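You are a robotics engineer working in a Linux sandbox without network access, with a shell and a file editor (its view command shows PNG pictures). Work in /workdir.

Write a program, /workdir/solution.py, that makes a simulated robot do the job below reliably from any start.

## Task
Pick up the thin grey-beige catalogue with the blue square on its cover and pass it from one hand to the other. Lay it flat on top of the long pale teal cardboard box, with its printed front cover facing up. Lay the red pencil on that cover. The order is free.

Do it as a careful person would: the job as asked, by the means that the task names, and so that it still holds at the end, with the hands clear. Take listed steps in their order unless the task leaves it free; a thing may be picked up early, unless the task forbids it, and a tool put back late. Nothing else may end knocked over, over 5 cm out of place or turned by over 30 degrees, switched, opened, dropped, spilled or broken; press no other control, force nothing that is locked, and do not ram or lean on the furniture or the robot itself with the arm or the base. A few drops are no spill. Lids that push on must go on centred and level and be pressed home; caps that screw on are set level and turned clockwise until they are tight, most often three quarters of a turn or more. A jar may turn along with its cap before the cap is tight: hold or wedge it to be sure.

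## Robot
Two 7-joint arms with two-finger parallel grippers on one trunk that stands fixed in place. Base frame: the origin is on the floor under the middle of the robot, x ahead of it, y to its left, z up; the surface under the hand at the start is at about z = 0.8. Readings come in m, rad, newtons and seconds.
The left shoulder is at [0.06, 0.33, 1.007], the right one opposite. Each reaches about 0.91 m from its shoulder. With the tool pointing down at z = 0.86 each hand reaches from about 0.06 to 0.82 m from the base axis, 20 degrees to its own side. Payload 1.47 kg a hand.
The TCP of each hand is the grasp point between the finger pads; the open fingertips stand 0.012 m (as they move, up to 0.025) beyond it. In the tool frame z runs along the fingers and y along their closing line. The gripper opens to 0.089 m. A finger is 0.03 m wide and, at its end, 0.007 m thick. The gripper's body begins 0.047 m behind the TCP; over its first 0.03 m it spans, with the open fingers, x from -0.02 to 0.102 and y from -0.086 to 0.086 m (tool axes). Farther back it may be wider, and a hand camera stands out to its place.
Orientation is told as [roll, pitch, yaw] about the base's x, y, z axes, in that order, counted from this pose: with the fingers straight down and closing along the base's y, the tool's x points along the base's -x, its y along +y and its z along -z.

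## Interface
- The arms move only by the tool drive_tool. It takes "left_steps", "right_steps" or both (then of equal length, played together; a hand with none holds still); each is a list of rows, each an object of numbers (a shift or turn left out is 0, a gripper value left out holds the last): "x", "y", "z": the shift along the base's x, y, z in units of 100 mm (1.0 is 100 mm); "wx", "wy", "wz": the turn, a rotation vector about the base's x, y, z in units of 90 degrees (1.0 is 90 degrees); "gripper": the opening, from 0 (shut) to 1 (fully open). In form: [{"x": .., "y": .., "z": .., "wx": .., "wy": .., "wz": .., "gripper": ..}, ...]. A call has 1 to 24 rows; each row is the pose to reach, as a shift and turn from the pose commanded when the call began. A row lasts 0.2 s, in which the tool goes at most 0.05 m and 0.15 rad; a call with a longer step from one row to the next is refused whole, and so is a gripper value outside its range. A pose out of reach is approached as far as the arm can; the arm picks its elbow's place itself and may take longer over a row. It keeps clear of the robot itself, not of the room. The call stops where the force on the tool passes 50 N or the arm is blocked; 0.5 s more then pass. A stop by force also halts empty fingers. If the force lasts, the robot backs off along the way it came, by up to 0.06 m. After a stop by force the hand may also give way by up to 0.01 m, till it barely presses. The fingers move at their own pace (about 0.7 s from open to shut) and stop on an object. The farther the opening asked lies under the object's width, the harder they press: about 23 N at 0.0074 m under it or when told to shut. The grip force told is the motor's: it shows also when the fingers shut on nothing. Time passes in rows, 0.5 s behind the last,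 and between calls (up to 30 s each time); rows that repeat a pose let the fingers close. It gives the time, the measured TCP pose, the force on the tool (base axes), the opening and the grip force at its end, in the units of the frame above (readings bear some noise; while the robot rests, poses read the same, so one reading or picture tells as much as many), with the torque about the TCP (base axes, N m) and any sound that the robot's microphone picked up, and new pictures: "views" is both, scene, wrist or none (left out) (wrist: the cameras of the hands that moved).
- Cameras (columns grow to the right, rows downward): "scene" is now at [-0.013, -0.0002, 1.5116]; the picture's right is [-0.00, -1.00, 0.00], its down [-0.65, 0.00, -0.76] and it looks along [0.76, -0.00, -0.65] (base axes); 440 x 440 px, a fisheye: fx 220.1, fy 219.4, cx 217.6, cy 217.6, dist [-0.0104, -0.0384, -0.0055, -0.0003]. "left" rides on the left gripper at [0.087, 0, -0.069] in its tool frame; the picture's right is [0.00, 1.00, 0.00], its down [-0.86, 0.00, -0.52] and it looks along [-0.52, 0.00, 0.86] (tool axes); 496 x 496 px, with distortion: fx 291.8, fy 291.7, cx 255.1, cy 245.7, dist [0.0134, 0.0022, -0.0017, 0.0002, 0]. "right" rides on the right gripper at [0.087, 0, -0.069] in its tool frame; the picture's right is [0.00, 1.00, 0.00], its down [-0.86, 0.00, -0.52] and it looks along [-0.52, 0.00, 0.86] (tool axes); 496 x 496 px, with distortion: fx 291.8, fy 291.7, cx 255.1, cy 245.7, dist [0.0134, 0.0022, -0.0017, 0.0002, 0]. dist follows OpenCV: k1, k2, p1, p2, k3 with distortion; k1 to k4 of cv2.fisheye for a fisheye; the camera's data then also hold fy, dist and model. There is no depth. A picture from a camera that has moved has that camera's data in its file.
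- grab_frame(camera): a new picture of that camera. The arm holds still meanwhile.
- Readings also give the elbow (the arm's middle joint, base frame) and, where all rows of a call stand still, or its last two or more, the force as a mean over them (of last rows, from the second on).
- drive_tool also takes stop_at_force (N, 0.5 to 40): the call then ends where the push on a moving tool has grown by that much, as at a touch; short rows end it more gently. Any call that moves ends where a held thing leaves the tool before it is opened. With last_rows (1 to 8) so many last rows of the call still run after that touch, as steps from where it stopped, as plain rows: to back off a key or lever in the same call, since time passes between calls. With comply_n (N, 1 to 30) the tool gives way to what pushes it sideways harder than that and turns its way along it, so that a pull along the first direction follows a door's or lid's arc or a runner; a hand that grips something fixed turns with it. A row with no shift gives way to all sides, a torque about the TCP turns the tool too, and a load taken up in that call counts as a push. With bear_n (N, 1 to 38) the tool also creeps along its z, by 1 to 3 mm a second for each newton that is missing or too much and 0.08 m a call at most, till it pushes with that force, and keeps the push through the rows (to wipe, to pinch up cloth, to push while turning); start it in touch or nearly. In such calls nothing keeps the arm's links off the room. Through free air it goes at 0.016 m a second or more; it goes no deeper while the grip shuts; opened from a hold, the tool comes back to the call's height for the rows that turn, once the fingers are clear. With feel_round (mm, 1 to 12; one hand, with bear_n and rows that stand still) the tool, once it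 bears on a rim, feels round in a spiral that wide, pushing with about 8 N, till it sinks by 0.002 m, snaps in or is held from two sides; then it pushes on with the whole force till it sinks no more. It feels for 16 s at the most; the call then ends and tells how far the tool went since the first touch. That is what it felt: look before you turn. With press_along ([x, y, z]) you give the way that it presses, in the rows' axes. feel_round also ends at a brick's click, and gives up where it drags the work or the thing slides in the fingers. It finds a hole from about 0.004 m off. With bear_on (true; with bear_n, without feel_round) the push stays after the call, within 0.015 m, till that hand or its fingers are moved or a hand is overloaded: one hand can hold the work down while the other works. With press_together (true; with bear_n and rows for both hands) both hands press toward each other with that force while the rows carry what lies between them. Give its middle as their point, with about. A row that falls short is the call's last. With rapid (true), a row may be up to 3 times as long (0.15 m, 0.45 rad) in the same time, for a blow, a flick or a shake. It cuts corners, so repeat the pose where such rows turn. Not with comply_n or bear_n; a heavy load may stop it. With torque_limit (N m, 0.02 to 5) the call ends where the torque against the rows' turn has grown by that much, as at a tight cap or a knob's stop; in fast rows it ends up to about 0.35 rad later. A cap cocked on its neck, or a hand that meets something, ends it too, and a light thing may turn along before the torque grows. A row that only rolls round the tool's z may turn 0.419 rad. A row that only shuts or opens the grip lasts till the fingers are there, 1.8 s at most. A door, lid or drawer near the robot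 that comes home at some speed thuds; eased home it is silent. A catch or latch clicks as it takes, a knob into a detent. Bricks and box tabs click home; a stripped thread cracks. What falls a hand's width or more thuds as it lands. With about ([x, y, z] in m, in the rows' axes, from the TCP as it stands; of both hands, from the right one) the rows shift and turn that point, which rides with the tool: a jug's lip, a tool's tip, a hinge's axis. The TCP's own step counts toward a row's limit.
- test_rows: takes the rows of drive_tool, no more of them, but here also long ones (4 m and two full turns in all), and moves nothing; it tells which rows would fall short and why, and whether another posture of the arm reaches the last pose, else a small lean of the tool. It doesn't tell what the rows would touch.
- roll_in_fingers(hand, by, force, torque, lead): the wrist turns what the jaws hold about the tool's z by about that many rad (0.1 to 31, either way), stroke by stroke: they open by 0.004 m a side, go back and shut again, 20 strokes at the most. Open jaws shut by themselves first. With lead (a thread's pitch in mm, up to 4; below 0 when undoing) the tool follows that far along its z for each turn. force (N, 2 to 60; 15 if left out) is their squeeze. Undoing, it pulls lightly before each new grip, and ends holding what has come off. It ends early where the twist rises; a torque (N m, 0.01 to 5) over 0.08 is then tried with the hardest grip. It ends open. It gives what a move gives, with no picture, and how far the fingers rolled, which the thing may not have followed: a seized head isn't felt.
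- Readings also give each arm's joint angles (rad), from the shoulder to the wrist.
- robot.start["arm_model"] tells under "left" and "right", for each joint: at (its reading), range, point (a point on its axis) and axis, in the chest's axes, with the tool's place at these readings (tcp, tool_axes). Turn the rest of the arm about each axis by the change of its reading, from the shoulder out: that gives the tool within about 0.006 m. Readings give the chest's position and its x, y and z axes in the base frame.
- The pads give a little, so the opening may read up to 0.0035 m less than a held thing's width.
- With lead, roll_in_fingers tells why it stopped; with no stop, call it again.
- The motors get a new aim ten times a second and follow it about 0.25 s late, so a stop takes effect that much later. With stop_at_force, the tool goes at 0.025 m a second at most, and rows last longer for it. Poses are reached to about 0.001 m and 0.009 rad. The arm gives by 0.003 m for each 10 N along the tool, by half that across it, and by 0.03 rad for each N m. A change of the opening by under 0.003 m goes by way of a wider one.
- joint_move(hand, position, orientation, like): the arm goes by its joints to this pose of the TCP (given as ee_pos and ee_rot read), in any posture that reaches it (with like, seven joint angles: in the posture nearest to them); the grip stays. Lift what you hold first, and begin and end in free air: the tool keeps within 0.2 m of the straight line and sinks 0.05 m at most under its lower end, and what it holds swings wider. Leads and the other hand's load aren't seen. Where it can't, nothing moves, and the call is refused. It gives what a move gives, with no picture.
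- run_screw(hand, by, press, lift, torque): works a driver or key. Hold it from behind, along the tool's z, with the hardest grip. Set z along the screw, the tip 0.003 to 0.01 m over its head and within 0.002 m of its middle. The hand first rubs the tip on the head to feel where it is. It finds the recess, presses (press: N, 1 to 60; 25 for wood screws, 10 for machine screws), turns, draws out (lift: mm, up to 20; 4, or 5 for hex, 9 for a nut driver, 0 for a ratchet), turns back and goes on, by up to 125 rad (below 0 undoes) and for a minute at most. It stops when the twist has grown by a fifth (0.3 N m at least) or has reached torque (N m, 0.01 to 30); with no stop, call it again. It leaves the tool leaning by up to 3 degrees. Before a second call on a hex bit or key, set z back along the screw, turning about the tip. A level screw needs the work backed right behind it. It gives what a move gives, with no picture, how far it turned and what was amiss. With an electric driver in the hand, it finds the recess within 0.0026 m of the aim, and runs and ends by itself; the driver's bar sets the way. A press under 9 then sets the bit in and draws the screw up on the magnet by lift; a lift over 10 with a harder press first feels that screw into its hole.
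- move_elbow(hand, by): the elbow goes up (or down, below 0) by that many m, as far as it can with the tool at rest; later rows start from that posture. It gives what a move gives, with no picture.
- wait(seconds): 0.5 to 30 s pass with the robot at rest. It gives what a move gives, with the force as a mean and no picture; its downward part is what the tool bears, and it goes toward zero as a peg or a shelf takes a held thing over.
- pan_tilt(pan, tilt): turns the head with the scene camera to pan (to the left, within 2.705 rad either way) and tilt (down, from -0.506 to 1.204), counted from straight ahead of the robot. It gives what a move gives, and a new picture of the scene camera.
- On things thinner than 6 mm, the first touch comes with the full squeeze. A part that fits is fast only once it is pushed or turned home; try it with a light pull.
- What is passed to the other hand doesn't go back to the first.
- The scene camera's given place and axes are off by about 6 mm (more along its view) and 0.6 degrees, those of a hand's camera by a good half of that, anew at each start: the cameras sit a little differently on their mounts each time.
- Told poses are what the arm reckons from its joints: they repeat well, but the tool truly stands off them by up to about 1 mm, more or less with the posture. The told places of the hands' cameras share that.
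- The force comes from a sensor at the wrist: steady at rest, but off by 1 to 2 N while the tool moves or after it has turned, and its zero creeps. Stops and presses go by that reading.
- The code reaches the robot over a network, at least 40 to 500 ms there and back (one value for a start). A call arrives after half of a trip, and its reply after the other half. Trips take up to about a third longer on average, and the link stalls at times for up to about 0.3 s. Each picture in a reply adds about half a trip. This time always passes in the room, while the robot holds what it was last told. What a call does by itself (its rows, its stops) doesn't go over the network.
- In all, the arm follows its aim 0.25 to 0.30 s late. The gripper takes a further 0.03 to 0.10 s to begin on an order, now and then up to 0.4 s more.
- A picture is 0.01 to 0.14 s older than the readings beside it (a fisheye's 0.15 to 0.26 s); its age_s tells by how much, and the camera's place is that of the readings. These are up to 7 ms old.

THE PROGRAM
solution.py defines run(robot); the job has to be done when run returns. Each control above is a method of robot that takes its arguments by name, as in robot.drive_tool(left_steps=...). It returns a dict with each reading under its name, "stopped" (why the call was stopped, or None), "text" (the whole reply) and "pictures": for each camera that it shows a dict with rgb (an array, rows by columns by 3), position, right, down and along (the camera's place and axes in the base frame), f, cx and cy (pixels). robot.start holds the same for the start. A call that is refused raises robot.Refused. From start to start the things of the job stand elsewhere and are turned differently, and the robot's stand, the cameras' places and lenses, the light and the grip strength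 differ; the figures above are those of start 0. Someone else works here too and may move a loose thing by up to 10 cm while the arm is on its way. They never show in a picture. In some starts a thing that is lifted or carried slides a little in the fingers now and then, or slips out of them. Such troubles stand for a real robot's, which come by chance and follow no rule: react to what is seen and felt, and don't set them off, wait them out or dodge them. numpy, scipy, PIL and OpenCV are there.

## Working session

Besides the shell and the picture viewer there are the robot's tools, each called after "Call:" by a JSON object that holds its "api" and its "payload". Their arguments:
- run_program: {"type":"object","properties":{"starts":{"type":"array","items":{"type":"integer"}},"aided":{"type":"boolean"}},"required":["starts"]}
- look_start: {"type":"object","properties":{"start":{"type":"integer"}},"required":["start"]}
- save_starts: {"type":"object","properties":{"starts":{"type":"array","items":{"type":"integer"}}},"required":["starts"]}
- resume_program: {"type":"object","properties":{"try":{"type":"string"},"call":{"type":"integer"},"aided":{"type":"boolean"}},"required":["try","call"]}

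Start 0 reads:
clock: 0.0
left_ee_pos: [0.381, 0.0903, 1.0845]
left_ee_rot: [0.0, 0.0, 0.0]
left_contact_force: [0.0, 0.0, 0.0]
left_ft_torque: [0.0, 0.0, 0.0]
left_gripper_width: 0.0889
left_grasp_force: 0.0
left_joint angles: [0.867, -0.269, -0.192, 1.977, -0.052, 1.429, -2.454]
left_elbow: [0.0501, 0.358, 1.3029]
right_ee_pos: [0.4571, -0.2416, 1.001]
right_ee_rot: [0.0, 0.0, -0.002]
right_contact_force: [0.0, 0.0, 0.0]
right_ft_torque: [0.0, 0.0, 0.0]
right_gripper_width: 0.0889
right_grasp_force: 0.0
right_joint angles: [1.555, -0.618, -1.089, 2.152, -0.555, 1.347, -2.449]
right_elbow: [0.1041, -0.481, 1.2599]
chest position: [-0.0, 0.0001, 1.0069]
chest axes: [[1.0, -0.0002, 0.0], [0.0002, 1.0, 0.0], [0.0, 0.0, 1.0]]
head pan, tilt: [-0.002, 0.71]
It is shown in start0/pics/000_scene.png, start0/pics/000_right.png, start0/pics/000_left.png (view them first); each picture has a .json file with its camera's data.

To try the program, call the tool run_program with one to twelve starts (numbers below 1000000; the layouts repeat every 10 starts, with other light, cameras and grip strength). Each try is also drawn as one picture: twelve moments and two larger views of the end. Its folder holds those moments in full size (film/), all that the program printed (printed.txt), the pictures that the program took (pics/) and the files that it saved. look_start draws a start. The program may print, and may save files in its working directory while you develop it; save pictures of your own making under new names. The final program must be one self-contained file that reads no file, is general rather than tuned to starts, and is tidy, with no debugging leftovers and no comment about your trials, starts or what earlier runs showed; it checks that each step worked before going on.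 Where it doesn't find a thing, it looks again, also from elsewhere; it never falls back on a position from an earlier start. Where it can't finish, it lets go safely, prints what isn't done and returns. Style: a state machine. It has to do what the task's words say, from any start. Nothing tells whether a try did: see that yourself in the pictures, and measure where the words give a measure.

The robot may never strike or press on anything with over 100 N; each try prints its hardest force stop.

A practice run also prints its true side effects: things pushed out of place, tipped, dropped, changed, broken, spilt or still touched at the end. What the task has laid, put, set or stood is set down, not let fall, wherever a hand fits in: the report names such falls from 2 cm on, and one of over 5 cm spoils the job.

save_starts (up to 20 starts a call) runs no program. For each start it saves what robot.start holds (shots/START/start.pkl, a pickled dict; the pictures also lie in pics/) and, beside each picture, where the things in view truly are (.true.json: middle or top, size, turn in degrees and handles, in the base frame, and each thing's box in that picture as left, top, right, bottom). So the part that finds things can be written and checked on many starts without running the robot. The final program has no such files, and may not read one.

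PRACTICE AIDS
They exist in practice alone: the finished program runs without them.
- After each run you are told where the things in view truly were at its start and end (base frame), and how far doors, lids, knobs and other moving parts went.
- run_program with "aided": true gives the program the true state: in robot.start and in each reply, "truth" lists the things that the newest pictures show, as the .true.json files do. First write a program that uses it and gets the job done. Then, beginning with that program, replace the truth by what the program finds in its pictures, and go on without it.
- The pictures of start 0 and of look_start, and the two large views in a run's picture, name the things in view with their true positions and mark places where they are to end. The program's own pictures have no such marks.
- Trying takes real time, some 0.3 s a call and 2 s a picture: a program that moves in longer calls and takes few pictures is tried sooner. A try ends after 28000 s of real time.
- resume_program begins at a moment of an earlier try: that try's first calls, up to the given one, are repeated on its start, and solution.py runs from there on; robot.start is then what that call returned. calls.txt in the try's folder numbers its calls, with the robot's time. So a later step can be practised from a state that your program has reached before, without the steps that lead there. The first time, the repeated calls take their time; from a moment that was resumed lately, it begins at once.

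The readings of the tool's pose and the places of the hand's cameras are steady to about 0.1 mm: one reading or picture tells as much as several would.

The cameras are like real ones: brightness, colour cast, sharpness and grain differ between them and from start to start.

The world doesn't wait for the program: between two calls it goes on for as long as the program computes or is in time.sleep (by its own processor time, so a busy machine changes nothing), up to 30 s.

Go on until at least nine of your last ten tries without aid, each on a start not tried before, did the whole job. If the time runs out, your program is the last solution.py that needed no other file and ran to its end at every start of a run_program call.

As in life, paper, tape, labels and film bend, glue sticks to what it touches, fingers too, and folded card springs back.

```bash
cd /workdir; ls -laR . | head -50; cat start0/pics/*.json; nproc; python3 -c "import cv2, scipy, numpy; print(cv2.__version__, scipy.__version__, numpy.__version__)"; pip list 2>/dev/null
```

```text
.:
total 16
drwxr-xr-x  4 agent agent 4096 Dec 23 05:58 .
drwxr-xr-x 22 root  root  4096 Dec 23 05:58 ..
drwxr-xr-x  2 agent agent 4096 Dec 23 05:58 pics
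drwxr-xr-x  3 agent agent 4096 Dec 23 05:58 start0

./pics:
total 8
drwxr-xr-x 2 agent agent 4096 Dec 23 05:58 .
drwxr-xr-x 4 agent agent 4096 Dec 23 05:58 ..

./start0:
total 12
drwxr-xr-x 3 agent agent 4096 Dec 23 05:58 .
drwxr-xr-x 4 agent agent 4096 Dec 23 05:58 ..
drwxr-xr-x 2 agent agent 4096 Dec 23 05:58 pics

./start0/pics:
total 1028
drwxr-xr-x 2 agent agent   4096 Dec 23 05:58 .
drwxr-xr-x 3 agent agent   4096 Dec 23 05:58 ..
-rw-r--r-- 1 agent agent    274 Jan  1  1970 000_left.json
-rw-r--r-- 1 agent agent 369300 Jan  1  1970 000_left.png
-rw-r--r-- 1 agent agent    274 Jan  1  1970 000_right.json
-rw-r--r-- 1 agent agent 369780 Jan  1  1970 000_right.png
-rw-r--r-- 1 agent agent    276 Jan  1  1970 000_scene.json
-rw-r--r-- 1 agent agent 283141 Jan  1  1970 000_scene.png
{"position": [0.2941, 0.0914, 1.1534], "right": [0.002, 1.0, -0.0013], "down": [0.8558, -0.0011, 0.5174], "along": [0.5174, -0.0021, -0.8558], "f": 291.8, "cx": 255.1, "cy": 245.7, "fy": 291.7, "dist": [0.0134, 0.0022, -0.0017, 0.0002, 0], "model": "radial", "age_s": 0.106}{"position": [0.3708, -0.2413, 1.0704], "right": [0.0024, 1.0, -0.0026], "down": [0.8561, -0.0008, 0.5169], "along": [0.5169, -0.0035, -0.8561], "f": 291.8, "cx": 255.1, "cy": 245.7, "fy": 291.7, "dist": [0.0134, 0.0022, -0.0017, 0.0002, 0], "model": "radial", "age_s": 0.1}{"position": [-0.013, -0.0002, 1.5116], "right": [-0.0022, -1.0, 0.0], "down": [-0.6515, 0.0015, -0.7587], "along": [0.7587, -0.0017, -0.6515], "f": 220.1, "cx": 217.6, "cy": 217.6, "fy": 219.4, "dist": [-0.0104, -0.0384, -0.0055, -0.0003], "model": "fisheye", "age_s": 0.221}2
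4.12.0 1.16.1 2.3.5
```

View /workdir/start0/pics/000_scene.png

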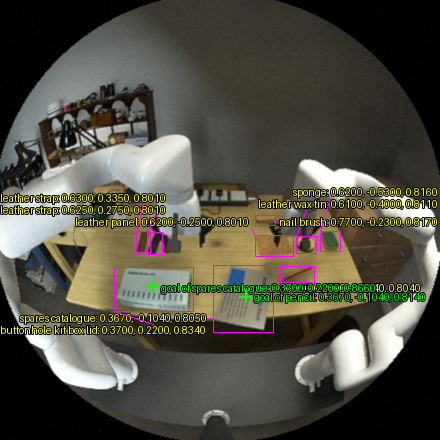

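View /workdir/start0/pics/000_right.png

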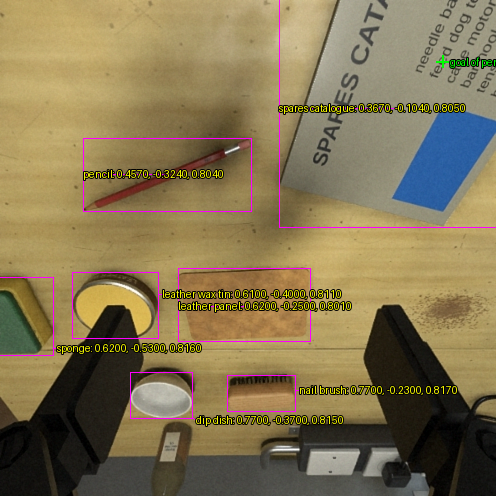

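View /workdir/start0/pics/000_left.png

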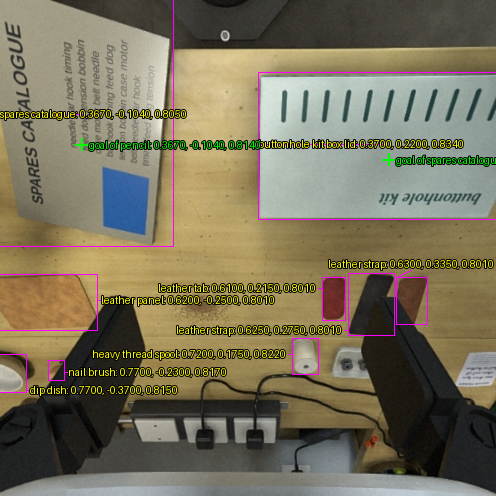

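Call:
{"api": "save_starts", "payload": {"starts": [0,1,2,3,4,5,6,7,8,9,10,11,12,13,14,15,16,17,18,19]}}

```text
shots/0: start.pkl, pics/000_scene.true.json, pics/000_right.true.json, pics/000_left.true.json
shots/1: start.pkl, pics/000_scene.true.json, pics/000_right.true.json, pics/000_left.true.json
shots/2: start.pkl, pics/000_scene.true.json, pics/000_right.true.json, pics/000_left.true.json
shots/3: start.pkl, pics/000_scene.true.json, pics/000_right.true.json, pics/000_left.true.json
shots/4: start.pkl, pics/000_scene.true.json, pics/000_right.true.json, pics/000_left.true.json
shots/5: start.pkl, pics/000_scene.true.json, pics/000_right.true.json, pics/000_left.true.json
shots/6: start.pkl, pics/000_scene.true.json, pics/000_right.true.json, pics/000_left.true.json
shots/7: start.pkl, pics/000_scene.true.json, pics/000_right.true.json, pics/000_left.true.json
shots/8: start.pkl, pics/000_scene.true.json, pics/000_right.true.json, pics/000_left.true.json
shots/9: start.pkl, pics/000_scene.true.json, pics/000_right.true.json, pics/000_left.true.json
shots/10: start.pkl, pics/000_scene.true.json, pics/000_right.true.json, pics/000_left.true.json
shots/11: start.pkl, pics/000_scene.true.json, pics/000_right.true.json, pics/000_left.true.json
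shots/12: start.pkl, pics/000_scene.true.json, pics/000_right.true.json, pics/000_left.true.json
shots/13: start.pkl, pics/000_scene.true.json, pics/000_right.true.json, pics/000_left.true.json
shots/14: start.pkl, pics/000_scene.true.json, pics/000_right.true.json, pics/000_left.true.json
shots/15: start.pkl, pics/000_scene.true.json, pics/000_right.true.json, pics/000_left.true.json
shots/16: start.pkl, pics/000_scene.true.json, pics/000_right.true.json, pics/000_left.true.json
shots/17: start.pkl, pics/000_scene.true.json, pics/000_right.true.json, pics/000_left.true.json
shots/18: start.pkl, pics/000_scene.true.json, pics/000_right.true.json, pics/000_left.true.json
shots/19: start.pkl, pics/000_scene.true.json, pics/000_right.true.json, pics/000_left.true.json
```

```bash
cd /workdir; ls shots/0 shots/0/pics; cat shots/0/pics/000_scene.true.json; echo; python3 -c "
import pickle
d=pickle.load(open('shots/0/start.pkl','rb'))
for k,v in d.items():
    if k=='pictures':
        for c,p in v.items():
            print(c,{a:(b if a!='rgb' else b.shape) for a,b in p.items()})
    else: print(k,':',repr(v))
"
```

```text
shots/0:
pics
start.pkl

shots/0/pics:
000_left.json
000_left.png
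000_left.true.json
000_right.json
000_right.png
000_right.true.json
000_scene.json
000_scene.png
000_scene.true.json
{"time_s": 0.0, "things": [{"name": "spares catalogue", "centre": [0.367, -0.104, 0.805], "size": [0.24, 0.17, 0.011], "yaw": 165.0, "tilt": 0, "foot_top_z": [0.8, 0.811], "box": [213, 265, 273, 332]}, {"name": "buttonhole kit box lid", "centre": [0.37, 0.22, 0.834], "size": [0.25, 0.135, 0.058], "yaw": -90.0, "tilt": 0, "foot_top_z": [0.805, 0.863], "box": [114, 267, 193, 311]}, {"name": "pencil", "centre": [0.457, -0.324, 0.804], "size": [0.172, 0.008, 0.008], "yaw": -69.0, "tilt": 0, "foot_top_z": [0.8, 0.808], "box": [280, 266, 314, 282]}, {"name": "leather panel", "centre": [0.62, -0.25, 0.801], "size": [0.15, 0.11, 0.003], "yaw": -87.0, "tilt": 0, "foot_top_z": [0.8, 0.803], "box": [255, 235, 293, 256]}, {"name": "leather wax tin", "centre": [0.61, -0.4, 0.811], "size": [0.09, 0.088, 0.022], "yaw": -90.0, "tilt": 0, "foot_top_z": [0.8, 0.822], "box": [296, 236, 316, 253]}, {"name": "nail brush", "centre": [0.77, -0.23, 0.817], "size": [0.095, 0.036, 0.034], "yaw": -85.0, "tilt": 0, "foot_top_z": [0.8, 0.834], "box": [255, 215, 275, 225]}, {"name": "sponge", "centre": [0.62, -0.53, 0.816], "corners": [[0.665, -0.56, 0.829], [0.665, -0.5, 0.803], [0.575, -0.5, 0.803], [0.575, -0.56, 0.803]], "top_z": 0.832, "box": [320, 231, 340, 251]}, {"name": "leather tab", "centre": [0.61, 0.215, 0.801], "size": [0.036, 0.09, 0.002], "yaw": -83.0, "tilt": 0, "foot_top_z": [0.8, 0.802]}, {"name": "dip dish", "centre": [0.77, -0.37, 0.815], "size": [0.085, 0.083, 0.03], "yaw": -90.0, "tilt": 0, "foot_top_z": [0.8, 0.83]}, {"name": "leather strap", "centre": [0.625, 0.275, 0.801], "size": [0.04, 0.13, 0.003], "yaw": -95.0, "tilt": 0, "foot_top_z": [0.8, 0.803], "box":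 [147, 232, 162, 254]}, {"name": "heavy thread spool", "centre": [0.72, 0.175, 0.822], "size": [0.038, 0.038, 0.044], "yaw": -90.0, "tilt": 0, "foot_top_z": [0.8, 0.844]}, {"name": "leather strap", "centre": [0.63, 0.335, 0.801], "size": [0.04, 0.13, 0.003], "yaw": -86.0, "tilt": 0, "foot_top_z": [0.8, 0.803], "box": [136, 231, 150, 252]}]}
stopped : None
text : 'clock: 0.0\nleft_ee_pos: [0.381, 0.0903, 1.0845]\nleft_ee_rot: [0.0, 0.0, 0.0]\nleft_contact_force: [0.0, 0.0, 0.0]\nleft_ft_torque: [0.0, 0.0, 0.0]\nleft_gripper_width: 0.0889\nleft_grasp_force: 0.0\nleft_joint angles: [0.867, -0.269, -0.192, 1.977, -0.052, 1.429, -2.454]\nleft_elbow: [0.0501, 0.358, 1.3029]\nright_ee_pos: [0.4571, -0.2416, 1.001]\nright_ee_rot: [0.0, 0.0, -0.002]\nright_contact_force: [0.0, 0.0, 0.0]\nright_ft_torque: [0.0, 0.0, 0.0]\nright_gripper_width: 0.0889\nright_grasp_force: 0.0\nright_joint angles: [1.555, -0.618, -1.089, 2.152, -0.555, 1.347, -2.449]\nright_elbow: [0.1041, -0.481, 1.2599]\nchest position: [-0.0, 0.0001, 1.0069]\nchest axes: [[1.0, -0.0002, 0.0], [0.0002, 1.0, 0.0], [0.0, 0.0, 1.0]]\nhead pan, tilt: [-0.002, 0.71]'
clock : 0.0
left_ee_pos : [0.381, 0.0903, 1.0845]
left_ee_rot : [0.0, 0.0, 0.0]
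left_contact_force : [0.0, 0.0, 0.0]
left_ft_torque : [0.0, 0.0, 0.0]
left_gripper_width : 0.0889
left_grasp_force : 0.0
left_joint angles : [0.867, -0.269, -0.192, 1.977, -0.052, 1.429, -2.454]
left_elbow : [0.0501, 0.358, 1.3029]
right_ee_pos : [0.4571, -0.2416, 1.001]
right_ee_rot : [0.0, 0.0, -0.002]
right_contact_force : [0.0, 0.0, 0.0]
right_ft_torque : [0.0, 0.0, 0.0]
right_gripper_width : 0.0889
right_grasp_force : 0.0
right_joint angles : [1.555, -0.618, -1.089, 2.152, -0.555, 1.347, -2.449]
right_elbow : [0.1041, -0.481, 1.2599]
chest position : [-0.0, 0.0001, 1.0069]
chest axes : [[1.0, -0.0002, 0.0], [0.0002, 1.0, 0.0], [0.0, 0.0, 1.0]]
head pan, tilt : [-0.002, 0.71]
scene {'position': array([-1.3000e-02, -2.0000e-04,  1.5116e+00]), 'right': array([-0.0022, -1.    ,  0.    ]), 'down': array([-0.6515,  0.0015, -0.7587]), 'along': array([ 0.7587, -0.0017, -0.6515]), 'f': 220.1, 'cx': 217.6, 'cy': 217.6, 'fy': 219.4, 'dist': array([-0.0104, -0.0384, -0.0055, -0.0003]), 'model': 'fisheye', 'age_s': 0.221, 'rgb': (440, 440, 3)}
right {'position': array([ 0.3708, -0.2413,  1.0704]), 'right': array([ 0.0024,  1.    , -0.0026]), 'down': array([ 8.561e-01, -8.000e-04,  5.169e-01]), 'along': array([ 0.5169, -0.0035, -0.8561]), 'f': 291.8, 'cx': 255.1, 'cy': 245.7, 'fy': 291.7, 'dist': array([ 0.0134,  0.0022, -0.0017,  0.0002,  0.    ]), 'model': 'radial', 'age_s': 0.1, 'rgb': (496, 496, 3)}
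left {'position': array([0.2941, 0.0914, 1.1534]), 'right': array([ 0.002 ,  1.    , -0.0013]), 'down': array([ 0.8558, -0.0011,  0.5174]), 'along': array([ 0.5174, -0.0021, -0.8558]), 'f': 291.8, 'cx': 255.1, 'cy': 245.7, 'fy': 291.7, 'dist': array([ 0.0134,  0.0022, -0.0017,  0.0002,  0.    ]), 'model': 'radial', 'age_s': 0.106, 'rgb': (496, 496, 3)}
arm_model : {'left': {'at': [0.86708, -0.26878, -0.19234, 1.97676, -0.05166, 1.42908, -2.45341], 'range': [[-3.05433, 3.05433], [-2.02458, 2.05949], [-3.05433, 3.05433], [-0.05236, 3.15905], [-3.05433, 3.05433], [-1.65806, 3.10669], [-3.05433, 3.05433]], 'point': [[0.06, 0.33, 0.0], [0.06, 0.33, 0.0], [0.0096, 0.3893, 0.2825], [0.0494, 0.358, 0.2962], [0.3222, 0.1386, 0.3244], [0.3222, 0.1386, 0.3244], [0.3809, 0.0903, 0.2274]], 'axis': [[0.0, 0.0, -1.0], [0.7624, 0.6471, 0.0], [0.1719, -0.2025, -0.9641], [0.6291, 0.7757, -0.0508], [-0.7644, 0.6292, 0.1412], [0.6355, 0.7721, 0.0003], [-0.0002, -0.0002, 1.0]], 'slides': [False, False, False, False, False, False, False], 'tcp': [0.3809, 0.0904, 0.0776], 'tool_axes': [[-1.0, 0.0006, -0.0002], [0.0006, 1.0, 0.0002], [0.0002, 0.0002, -1.0]]}, 'right': {'at': [1.55474, -0.61785, -1.08839, 2.15164, -0.55501, 1.34687, -2.44835], 'range': [[-3.05433, 3.05433], [-2.02458, 2.05949], [-3.05433, 3.05433], [-0.05236, 3.15905], [-3.05433, 3.05433], [-1.65806, 3.10669], [-3.05433, 3.05433]], 'point': [[0.06, -0.33, 0.0], [0.06, -0.33, 0.0], [0.0573, -0.4997, 0.2388], [0.1041, -0.4806, 0.2529], [0.3985, -0.2896, 0.2409], [0.3985, -0.2896, 0.2409], [0.457, -0.2412, 0.1439]], 'axis': [[0.0, 0.0, 1.0], [-0.9999, 0.016, 0.0], [-0.0093, -0.5793, 0.8151], [-0.4523, 0.7294, 0.5132], [0.7506, 0.6221, -0.2226], [-0.6382, 0.7699, -0.0005], [-0.0001, -0.0008, -1.0]], 'slides': [False, False, False, False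, False, False, False], 'tcp': [0.457, -0.2413, -0.0059], 'tool_axes': [[-1.0, 0.0012, 0.0001], [0.0012, 1.0, -0.0008], [-0.0001, -0.0008, -1.0]]}}
```

```bash
cd /workdir; python3 -c "
import pickle,numpy as np,cv2
ims=[]
for s in range(10):
    d=pickle.load(open(f'shots/{s}/start.pkl','rb'))
    im=d['pictures']['scene']['rgb'][130:400,20:420]
    im=cv2.resize(im,None,fx=1.6,fy=1.6,interpolation=cv2.INTER_CUBIC)
    cv2.putText(im,str(s),(5,25),0,1,(255,255,0),2)
    ims.append(im)
cv2.imwrite('pics/a.png',np.vstack([np.hstack(ims[i:i+2]) for i in range(0,6,2)])[...,::-1])
cv2.imwrite('pics/b.png',np.vstack([np.hstack(ims[i:i+2]) for i in range(6,10,2)])[...,::-1])
"
```

```text
(no output)
```

View /workdir/pics/a.png

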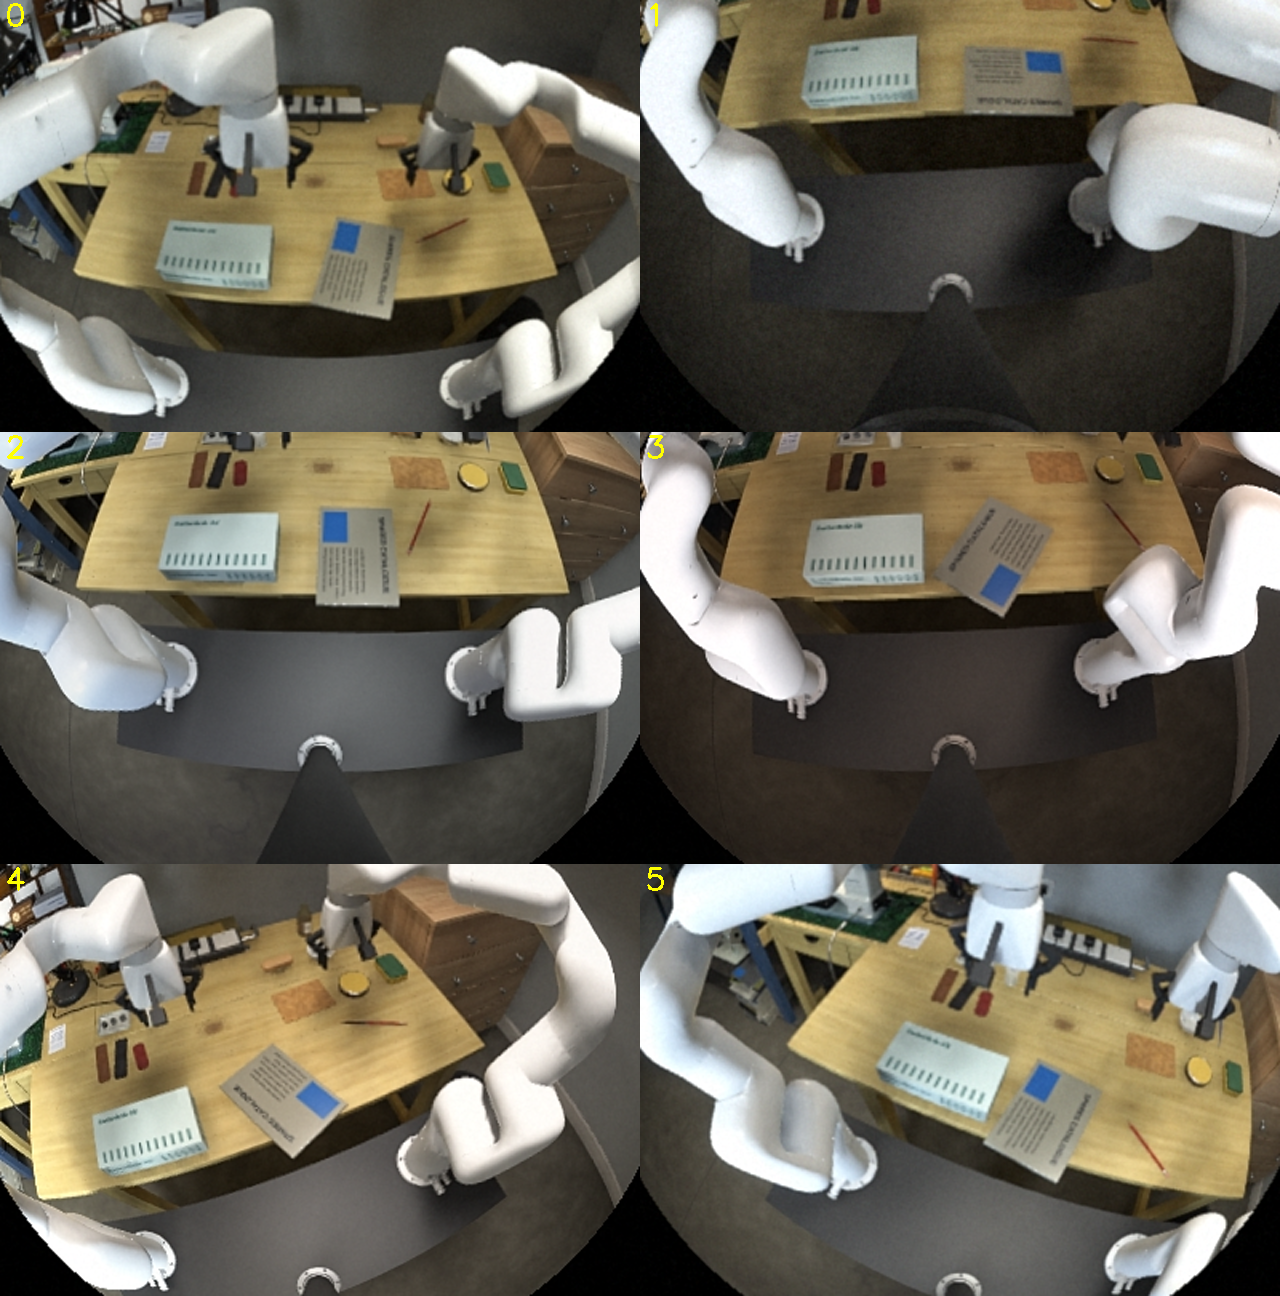

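View /workdir/pics/b.png

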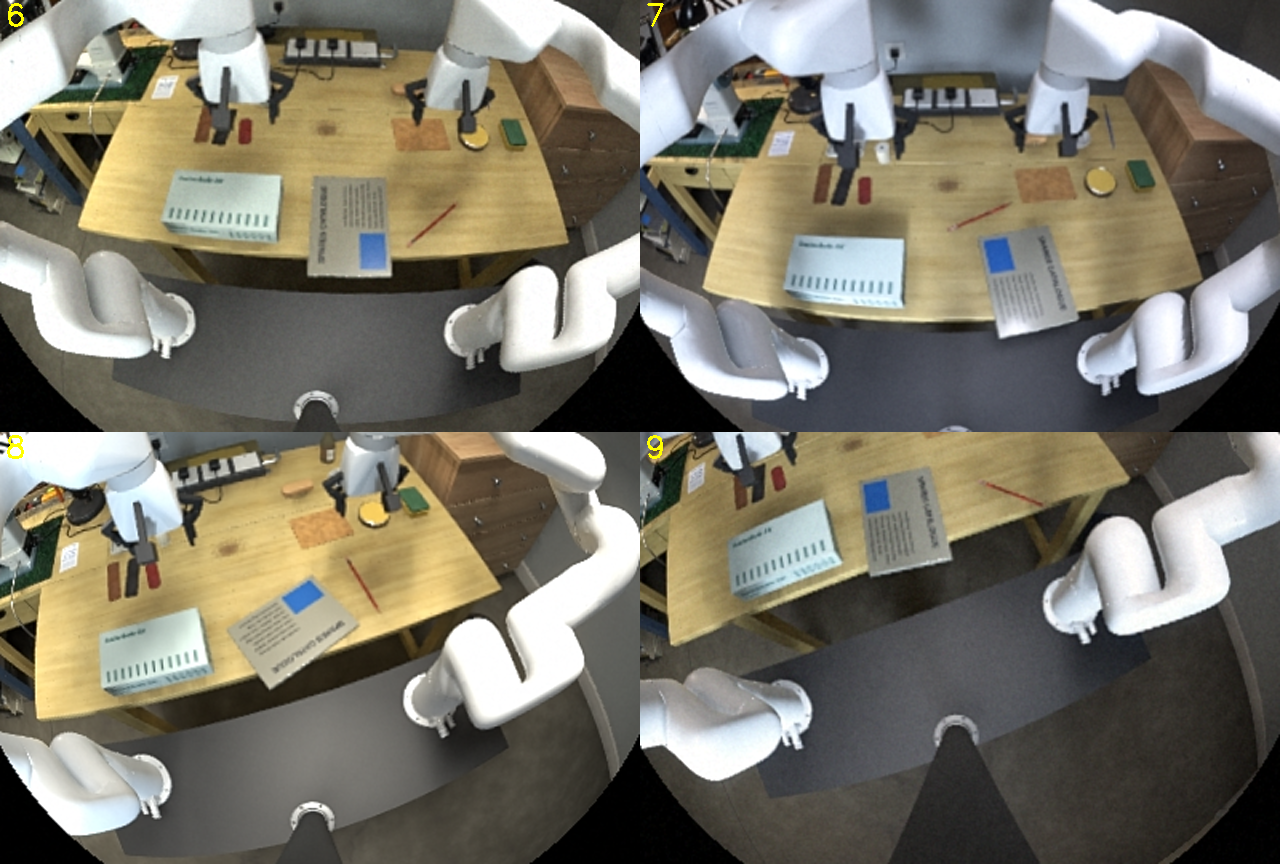

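```bash
cd /workdir; python3 -c "
import json,pickle,glob
for s in range(20):
    T={}
    for c in ['scene','left','right']:
        for t in json.load(open(f'shots/{s}/pics/000_{c}.true.json'))['things']:
            T[t['name']]=t
    d=pickle.load(open(f'shots/{s}/start.pkl','rb'))
    print(s,d['left_ee_pos'],d['right_ee_pos'],d['left_ee_rot'],d['right_ee_rot'],d['chest position'],d['head pan, tilt'])
    for n in T:
        if any(k in n for k in ['catal','box','pencil']):
            t=T[n];print('   ',n,t.get('centre'),t.get('size'),t.get('yaw'),t.get('tilt'),t.get('foot_top_z'))
    if s<10: print('     ',[(n,T[n]['centre'][:2]) for n in T if not any(k in n for k in ['catal','box','pencil'])])
"
```

```text
0 [0.381, 0.0903, 1.0845] [0.4571, -0.2416, 1.001] [0.0, 0.0, 0.0] [0.0, 0.0, -0.002] [-0.0, 0.0001, 1.0069] [-0.002, 0.71]
    spares catalogue [0.367, -0.104, 0.805] [0.24, 0.17, 0.011] 165.0 0 [0.8, 0.811]
    buttonhole kit box lid [0.37, 0.22, 0.834] [0.25, 0.135, 0.058] -90.0 0 [0.805, 0.863]
    pencil [0.457, -0.324, 0.804] [0.172, 0.008, 0.008] -69.0 0 [0.8, 0.808]
      [('leather panel', [0.62, -0.25]), ('leather wax tin', [0.61, -0.4]), ('nail brush', [0.77, -0.23]), ('sponge', [0.62, -0.53]), ('leather tab', [0.61, 0.215]), ('dip dish', [0.77, -0.37]), ('leather strap', [0.63, 0.335]), ('heavy thread spool', [0.72, 0.175])]
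1 [0.5088, -0.0051, 1.0461] [0.3905, -0.3746, 1.0521] [0.0, 0.0, 0.002] [0.0, 0.0, 0.0] [0.0002, -0.0001, 1.007] [-0.063, 1.201]
    spares catalogue [0.346, -0.174, 0.805] [0.24, 0.17, 0.011] 86.0 0 [0.8, 0.811]
    buttonhole kit box lid [0.37, 0.17, 0.834] [0.25, 0.135, 0.058] -90.0 0 [0.805, 0.863]
    pencil [0.465, -0.448, 0.804] [0.172, 0.008, 0.008] -92.0 0 [0.8, 0.808]
      [('leather tab', [0.61, 0.165]), ('leather wax tin', [0.61, -0.45]), ('heavy thread spool', [0.72, 0.125]), ('leather panel', [0.62, -0.3]), ('leather strap', [0.63, 0.285]), ('sponge', [0.62, -0.58]), ('empty bobbin', [0.76, 0.24]), ('bobbin tray', [0.76, 0.24]), ('nail brush', [0.77, -0.28]), ('full bobbin', [0.76, 0.272])]
2 [0.4467, 0.1207, 1.0207] [0.4146, -0.2063, 1.0882] [0.0, 0.0, 0.0] [0.004, -0.002, -0.002] [0.0, 0.0001, 1.0069] [0.012, 1.141]
    spares catalogue [0.322, -0.074, 0.805] [0.24, 0.17, 0.011] 179.0 0 [0.8, 0.811]
    buttonhole kit box lid [0.32, 0.22, 0.834] [0.25, 0.135, 0.058] -90.0 0 [0.805, 0.863]
    pencil [0.401, -0.226, 0.804] [0.172, 0.008, 0.008] -26.0 0 [0.8, 0.808]
      [('leather tab', [0.56, 0.215]), ('leather strap', [0.58, 0.335]), ('heavy thread spool', [0.67, 0.175]), ('leather panel', [0.57, -0.25]), ('empty bobbin', [0.71, 0.29]), ('leather wax tin', [0.56, -0.4]), ('bobbin tray', [0.71, 0.29]), ('nail brush', [0.72, -0.23]), ('dip dish', [0.72, -0.37])]
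3 [0.5161, 0.016, 1.0511] [0.4753, -0.4178, 1.0296] [0.002, 0.002, 0.002] [0.0, -0.002, 0.0] [-0.0, -0.0, 1.007] [-0.04, 1.148]
    spares catalogue [0.319, -0.109, 0.805] [0.24, 0.17, 0.011] -35.0 0 [0.8, 0.811]
    buttonhole kit box lid [0.32, 0.17, 0.834] [0.25, 0.135, 0.058] -90.0 0 [0.805, 0.863]
    pencil [0.385, -0.441, 0.804] [0.172, 0.008, 0.008] 28.0 0 [0.8, 0.808]
      [('leather wax tin', [0.56, -0.45]), ('leather panel', [0.57, -0.3]), ('sponge', [0.57, -0.58]), ('leather tab', [0.56, 0.165]), ('heavy thread spool', [0.67, 0.125]), ('dip dish', [0.72, -0.42]), ('leather strap', [0.58, 0.285]), ('nail brush', [0.72, -0.28]), ('empty bobbin', [0.71, 0.24]), ('bobbin tray', [0.71, 0.24]), ('full bobbin', [0.71, 0.272])]
4 [0.4572, 0.0725, 1.0282] [0.4788, -0.3147, 1.0076] [0.0, 0.0, 0.0] [-0.002, 0.0, -0.002] [-0.0001, 0.0001, 1.0069] [-0.414, 0.845]
    spares catalogue [0.317, -0.095, 0.805] [0.24, 0.17, 0.011] 23.0 0 [0.8, 0.811]
    buttonhole kit box lid [0.32, 0.22, 0.834] [0.25, 0.135, 0.058] -90.0 0 [0.805, 0.863]
    pencil [0.419, -0.388, 0.804] [0.172, 0.008, 0.008] 64.0 0 [0.8, 0.808]
      [('leather wax tin', [0.56, -0.4]), ('leather panel', [0.57, -0.25]), ('leather tab', [0.56, 0.215]), ('sponge', [0.57, -0.53]), ('heavy thread spool', [0.67, 0.175]), ('dip dish', [0.72, -0.37]), ('nail brush', [0.72, -0.23]), ('leather strap', [0.58, 0.335]), ('bobbin tray', [0.71, 0.29]), ('sewing machine oil bottle', [0.85, -0.37]), ('full bobbin', [0.71, 0.322]), ('art brush', [0.79, -0.51])]
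5 [0.3673, 0.1353, 1.1053] [0.425, -0.1835, 1.0837] [0.0, 0.0, 0.0] [0.0, -0.002, 0.0] [0.0001, 0.0, 1.007] [0.414, 0.852]
    spares catalogue [0.313, -0.024, 0.805] [0.24, 0.17, 0.011] 169.0 0 [0.8, 0.811]
    buttonhole kit box lid [0.32, 0.22, 0.834] [0.25, 0.135, 0.058] -90.0 0 [0.805, 0.863]
    pencil [0.308, -0.273, 0.804] [0.172, 0.008, 0.008] 51.0 0 [0.8, 0.808]
      [('leather panel', [0.57, -0.25]), ('leather tab', [0.56, 0.215]), ('leather wax tin', [0.56, -0.4]), ('leather strap', [0.58, 0.335]), ('nail brush', [0.72, -0.23]), ('heavy thread spool', [0.67, 0.175]), ('dip dish', [0.72, -0.37])]
6 [0.3661, 0.1391, 1.0804] [0.4113, -0.2128, 1.037] [0.0, -0.002, -0.002] [-0.002, 0.0, -0.002] [-0.0, -0.0001, 1.007] [0.044, 0.89]
    spares catalogue [0.304, -0.055, 0.805] [0.24, 0.17, 0.011] 0.0 0 [0.8, 0.811]
    buttonhole kit box lid [0.32, 0.22, 0.834] [0.25, 0.135, 0.058] -90.0 0 [0.805, 0.863]
    pencil [0.307, -0.246, 0.804] [0.172, 0.008, 0.008] -51.0 0 [0.8, 0.808]
      [('leather panel', [0.57, -0.25]), ('leather wax tin', [0.56, -0.4]), ('leather tab', [0.56, 0.215]), ('leather strap', [0.58, 0.335]), ('nail brush', [0.72, -0.23]), ('heavy thread spool', [0.67, 0.175]), ('dip dish', [0.72, -0.37]), ('sponge', [0.57, -0.53])]
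7 [0.3702, 0.1278, 1.1014] [0.426, -0.1814, 1.0531] [0.0, 0.0, 0.0] [0.0, -0.001, -0.002] [-0.0002, -0.0002, 1.007] [-0.021, 0.801]
    spares catalogue [0.262, -0.162, 0.805] [0.24, 0.17, 0.011] -173.0 0 [0.8, 0.811]
    buttonhole kit box lid [0.27, 0.22, 0.834] [0.25, 0.135, 0.058] -90.0 0 [0.805, 0.863]
    pencil [0.428, -0.074, 0.804] [0.172, 0.008, 0.008] -66.0 0 [0.8, 0.808]
      [('leather panel', [0.52, -0.25]), ('leather wax tin', [0.51, -0.4]), ('nail brush', [0.67, -0.23]), ('leather tab', [0.51, 0.215]), ('leather strap', [0.53, 0.335]), ('heavy thread spool', [0.62, 0.175]), ('dip dish', [0.67, -0.37]), ('empty bobbin', [0.66, 0.29]), ('sponge', [0.52, -0.53]), ('bobbin tray', [0.66, 0.29])]
8 [0.3802, 0.0952, 1.0811] [0.4105, -0.2793, 1.0231] [0.002, 0.0, 0.0] [0.0, 0.002, -0.002] [0.0, -0.0, 1.0069] [-0.325, 0.955]
    spares catalogue [0.305, -0.092, 0.805] [0.24, 0.17, 0.011] 109.0 0 [0.8, 0.811]
    buttonhole kit box lid [0.32, 0.22, 0.834] [0.25, 0.135, 0.058] -90.0 0 [0.805, 0.863]
    pencil [0.364, -0.281, 0.804] [0.172, 0.008, 0.008] -175.0 0 [0.8, 0.808]
      [('leather panel', [0.57, -0.25]), ('leather wax tin', [0.56, -0.4]), ('leather tab', [0.56, 0.215]), ('sponge', [0.57, -0.53]), ('nail brush', [0.72, -0.23]), ('dip dish', [0.72, -0.37]), ('leather strap', [0.58, 0.335]), ('heavy thread spool', [0.67, 0.175])]
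9 [0.4363, 0.1556, 1.0166] [0.3844, -0.2572, 1.0734] [0.0, 0.0, 0.0] [0.0, 0.0, 0.0] [-0.0, 0.0001, 1.007] [-0.377, 1.201]
    spares catalogue [0.36, -0.054, 0.805] [0.24, 0.17, 0.011] 171.0 0 [0.8, 0.811]
    buttonhole kit box lid [0.37, 0.22, 0.834] [0.25, 0.135, 0.058] -90.0 0 [0.805, 0.863]
    pencil [0.33, -0.304, 0.804] [0.172, 0.008, 0.008] -135.0 9 [0.799, 0.808]
      [('leather tab', [0.61, 0.215]), ('leather strap', [0.63, 0.335]), ('heavy thread spool', [0.72, 0.175]), ('leather panel', [0.62, -0.25]), ('leather wax tin', [0.61, -0.4]), ('empty bobbin', [0.76, 0.29]), ('bobbin tray', [0.76, 0.29]), ('full bobbin', [0.76, 0.322]), ('sponge', [0.62, -0.53])]
10 [0.3866, 0.0616, 1.0957] [0.4347, -0.3103, 1.0256] [0.0, -0.002, -0.004] [0.0, 0.0, 0.0] [0.0001, -0.0, 1.0067] [-0.267, 1.201]
    spares catalogue [0.367, -0.104, 0.805] [0.24, 0.17, 0.011] 165.0 0 [0.8, 0.811]
    buttonhole kit box lid [0.37, 0.22, 0.834] [0.25, 0.135, 0.058] -90.0 0 [0.805, 0.863]
    pencil [0.457, -0.324, 0.804] [0.172, 0.008, 0.008] -69.0 0 [0.8, 0.808]
11 [0.4625, 0.0185, 1.0465] [0.4283, -0.3995, 1.0461] [0.0, 0.0, 0.0] [0.0, 0.0, 0.0] [-0.0001, 0.0, 1.007] [0.002, 0.925]
    spares catalogue [0.346, -0.175, 0.805] [0.24, 0.17, 0.011] 86.0 0 [0.8, 0.811]
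    buttonhole kit box lid [0.37, 0.17, 0.834] [0.25, 0.135, 0.058] -90.0 0 [0.805, 0.863]
    pencil [0.465, -0.448, 0.804] [0.172, 0.008, 0.008] -92.0 0 [0.8, 0.808]
12 [0.4237, 0.1867, 1.0382] [0.401, -0.2312, 1.0495] [0.0, 0.0, 0.0] [0.0, 0.0, -0.002] [-0.0001, -0.0002, 1.0069] [0.45, 0.908]
    spares catalogue [0.322, -0.074, 0.805] [0.24, 0.17, 0.011] 179.0 0 [0.8, 0.811]
    buttonhole kit box lid [0.32, 0.22, 0.834] [0.25, 0.135, 0.058] -90.0 0 [0.805, 0.863]
    pencil [0.401, -0.226, 0.804] [0.172, 0.008, 0.008] -26.0 0 [0.8, 0.808]
13 [0.4935, -0.002, 1.0089] [0.4325, -0.4732, 1.0129] [0.0, 0.002, -0.002] [0.002, -0.002, 0.002] [0.0, 0.0, 1.007] [0.119, 1.189]
    spares catalogue [0.319, -0.109, 0.805] [0.24, 0.17, 0.011] -35.0 0 [0.8, 0.811]
    buttonhole kit box lid [0.32, 0.17, 0.834] [0.25, 0.135, 0.058] -90.0 0 [0.805, 0.863]
    pencil [0.385, -0.441, 0.804] [0.172, 0.008, 0.008] 28.0 0 [0.8, 0.808]
14 [0.4509, 0.1045, 1.0229] [0.3914, -0.2466, 1.0729] [0.0, 0.0, 0.0] [0.0, 0.002, -0.002] [0.0001, 0.0001, 1.0071] [0.087, 1.201]
    spares catalogue [0.317, -0.095, 0.805] [0.24, 0.17, 0.011] 23.0 0 [0.8, 0.811]
    buttonhole kit box lid [0.32, 0.22, 0.834] [0.25, 0.135, 0.058] -90.0 0 [0.805, 0.863]
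    pencil [0.419, -0.388, 0.804] [0.172, 0.008, 0.008] 64.0 0 [0.8, 0.808]
15 [0.4384, 0.1485, 1.0083] [0.4265, -0.1799, 1.0711] [0.0, 0.0, 0.0] [-0.002, -0.002, 0.0] [-0.0, 0.0, 1.0071] [-0.274, 1.182]
    spares catalogue [0.313, -0.024, 0.805] [0.24, 0.17, 0.011] 169.0 0 [0.8, 0.811]
    buttonhole kit box lid [0.32, 0.22, 0.834] [0.25, 0.135, 0.058] -90.0 0 [0.805, 0.863]
    pencil [0.308, -0.273, 0.804] [0.172, 0.008, 0.008] 51.0 0 [0.8, 0.808]
16 [0.3819, 0.0873, 1.0952] [0.4013, -0.2307, 1.041] [0.002, -0.003, -0.005] [0.0, -0.002, 0.0] [-0.0, -0.0001, 1.0072] [-0.131, 0.873]
    spares catalogue [0.304, -0.055, 0.805] [0.24, 0.17, 0.011] 0.0 0 [0.8, 0.811]
    buttonhole kit box lid [0.32, 0.22, 0.834] [0.25, 0.135, 0.058] -90.0 0 [0.805, 0.863]
    pencil [0.307, -0.246, 0.804] [0.172, 0.008, 0.008] -51.0 0 [0.8, 0.808]
17 [0.4318, 0.1664, 1.0435] [0.4314, -0.167, 1.0753] [0.0, 0.0, 0.0] [-0.002, -0.002, -0.002] [0.0001, 0.0, 1.007] [0.14, 1.182]
    spares catalogue [0.262, -0.162, 0.805] [0.24, 0.17, 0.011] -173.0 0 [0.8, 0.811]
    buttonhole kit box lid [0.27, 0.22, 0.834] [0.25, 0.135, 0.058] -90.0 0 [0.805, 0.863]
    pencil [0.428, -0.074, 0.804] [0.172, 0.008, 0.008] -66.0 0 [0.8, 0.808]
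18 [0.4577, 0.0718, 1.0227] [0.575, -0.2882, 1.0046] [0.002, 0.0, 0.0] [0.0, -0.002, -0.002] [-0.0001, 0.0001, 1.007] [0.314, 1.201]
    spares catalogue [0.305, -0.092, 0.805] [0.24, 0.17, 0.011] 109.0 0 [0.8, 0.811]
    buttonhole kit box lid [0.32, 0.22, 0.834] [0.25, 0.135, 0.058] -90.0 0 [0.805, 0.863]
    pencil [0.364, -0.281, 0.804] [0.172, 0.008, 0.008] -175.0 0 [0.8, 0.808]
19 [0.4491, 0.1113, 1.0091] [0.41, -0.2152, 1.0569] [0.0, 0.0, 0.0] [0.0, 0.0, 0.0] [0.0001, -0.0001, 1.0069] [0.311, 1.201]
    spares catalogue [0.36, -0.054, 0.805] [0.24, 0.17, 0.011] 171.0 0 [0.8, 0.811]
    buttonhole kit box lid [0.37, 0.22, 0.834] [0.25, 0.135, 0.058] -90.0 0 [0.805, 0.863]
    pencil [0.33, -0.304, 0.804] [0.172, 0.008, 0.008] -135.0 9 [0.799, 0.808]
```

```bash
mkdir -p /workdir/dev; cd /workdir; cat > dev/lib.py <<'EOF'
import numpy as np, cv2, pickle, json
def project(p, P):
    P=np.asarray(P,float); d=P-np.asarray(p['position'])
    x=d@np.asarray(p['right']); y=d@np.asarray(p['down']); z=d@np.asarray(p['along'])
    k=p['dist']
    if p['model']=='fisheye':
        r=np.hypot(x,y)+1e-12; t=np.arctan2(r,z); t2=t*t
        td=t*(1+t2*(k[0]+t2*(k[1]+t2*(k[2]+t2*k[3]))))
        u,v=x/r*td,y/r*td; ok=t<1.3
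    else:
        ok=z>0.01; z=np.maximum(z,0.01); a,b=x/z,y/z; r2=a*a+b*b; ok&=r2<2.5
        g=1+r2*(k[0]+r2*(k[1]+r2*k[4]))
        u=a*g+2*k[2]*a*b+k[3]*(r2+2*a*a); v=b*g+k[2]*(r2+2*b*b)+2*k[3]*a*b
    U=np.stack([u*p['f']+p['cx'],v*p['fy']+p['cy']],-1)
    U[~ok]=-1e4
    return U
def top(p,z,xr=(-0.2,0.7),yr=(-0.7,0.6),res=0.0015,grid=True):
    xs=np.arange(xr[1],xr[0],-res); ys=np.arange(yr[1],yr[0],-res)
    X,Y=np.meshgrid(xs,ys,indexing='ij')
    U=project(p,np.stack([X,Y,np.full_like(X,z)],-1)).astype(np.float32)
    im=cv2.remap(np.ascontiguousarray(p['rgb']),U[...,0],U[...,1],cv2.INTER_CUBIC)
    if grid:
        for x in np.arange(np.ceil(xr[0]*10)/10,xr[1],0.1):
            r=int(round((xr[1]-x)/res)); im[r:r+1,::3]=(0,255,0); cv2.putText(im,'%.1f'%x,(0,r),0,0.4,(255,255,0))
        for y in np.arange(np.ceil(yr[0]*10)/10,yr[1],0.1):
            c=int(round((yr[1]-y)/res)); im[::3,c:c+1]=(0,255,0); cv2.putText(im,'%.1f'%y,(c,12),0,0.4,(255,255,0))
    return im
def load(s): return pickle.load(open(f'/workdir/shots/{s}/start.pkl','rb'))
def truth(s):
    T={}
    for c in ['scene','left','right']:
        for t in json.load(open(f'/workdir/shots/{s}/pics/000_{c}.true.json'))['things']: T[t['name']]=t
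    return T
def loadpic(path):
    p=json.load(open(path.replace('.png','.json'))); p['rgb']=cv2.imread(path)[...,::-1].copy()
    for k in ['position','right','down','along','dist']: p[k]=np.array(p[k])
    return p
def save(n,im): cv2.imwrite('/workdir/pics/'+n,np.ascontiguousarray(im[...,::-1]))
EOF
cd dev; python3 -c "
from lib import *
p=load(2)['pictures']['scene']
p2=load(17)['pictures']['scene']
save('a.png',np.vstack([top(p,0.74,xr=(-0.25,0.4)),top(p,0.8,xr=(0.1,0.7)),top(p2,0.8,xr=(0.1,0.7))]))
"
```

```text
(no output)
```

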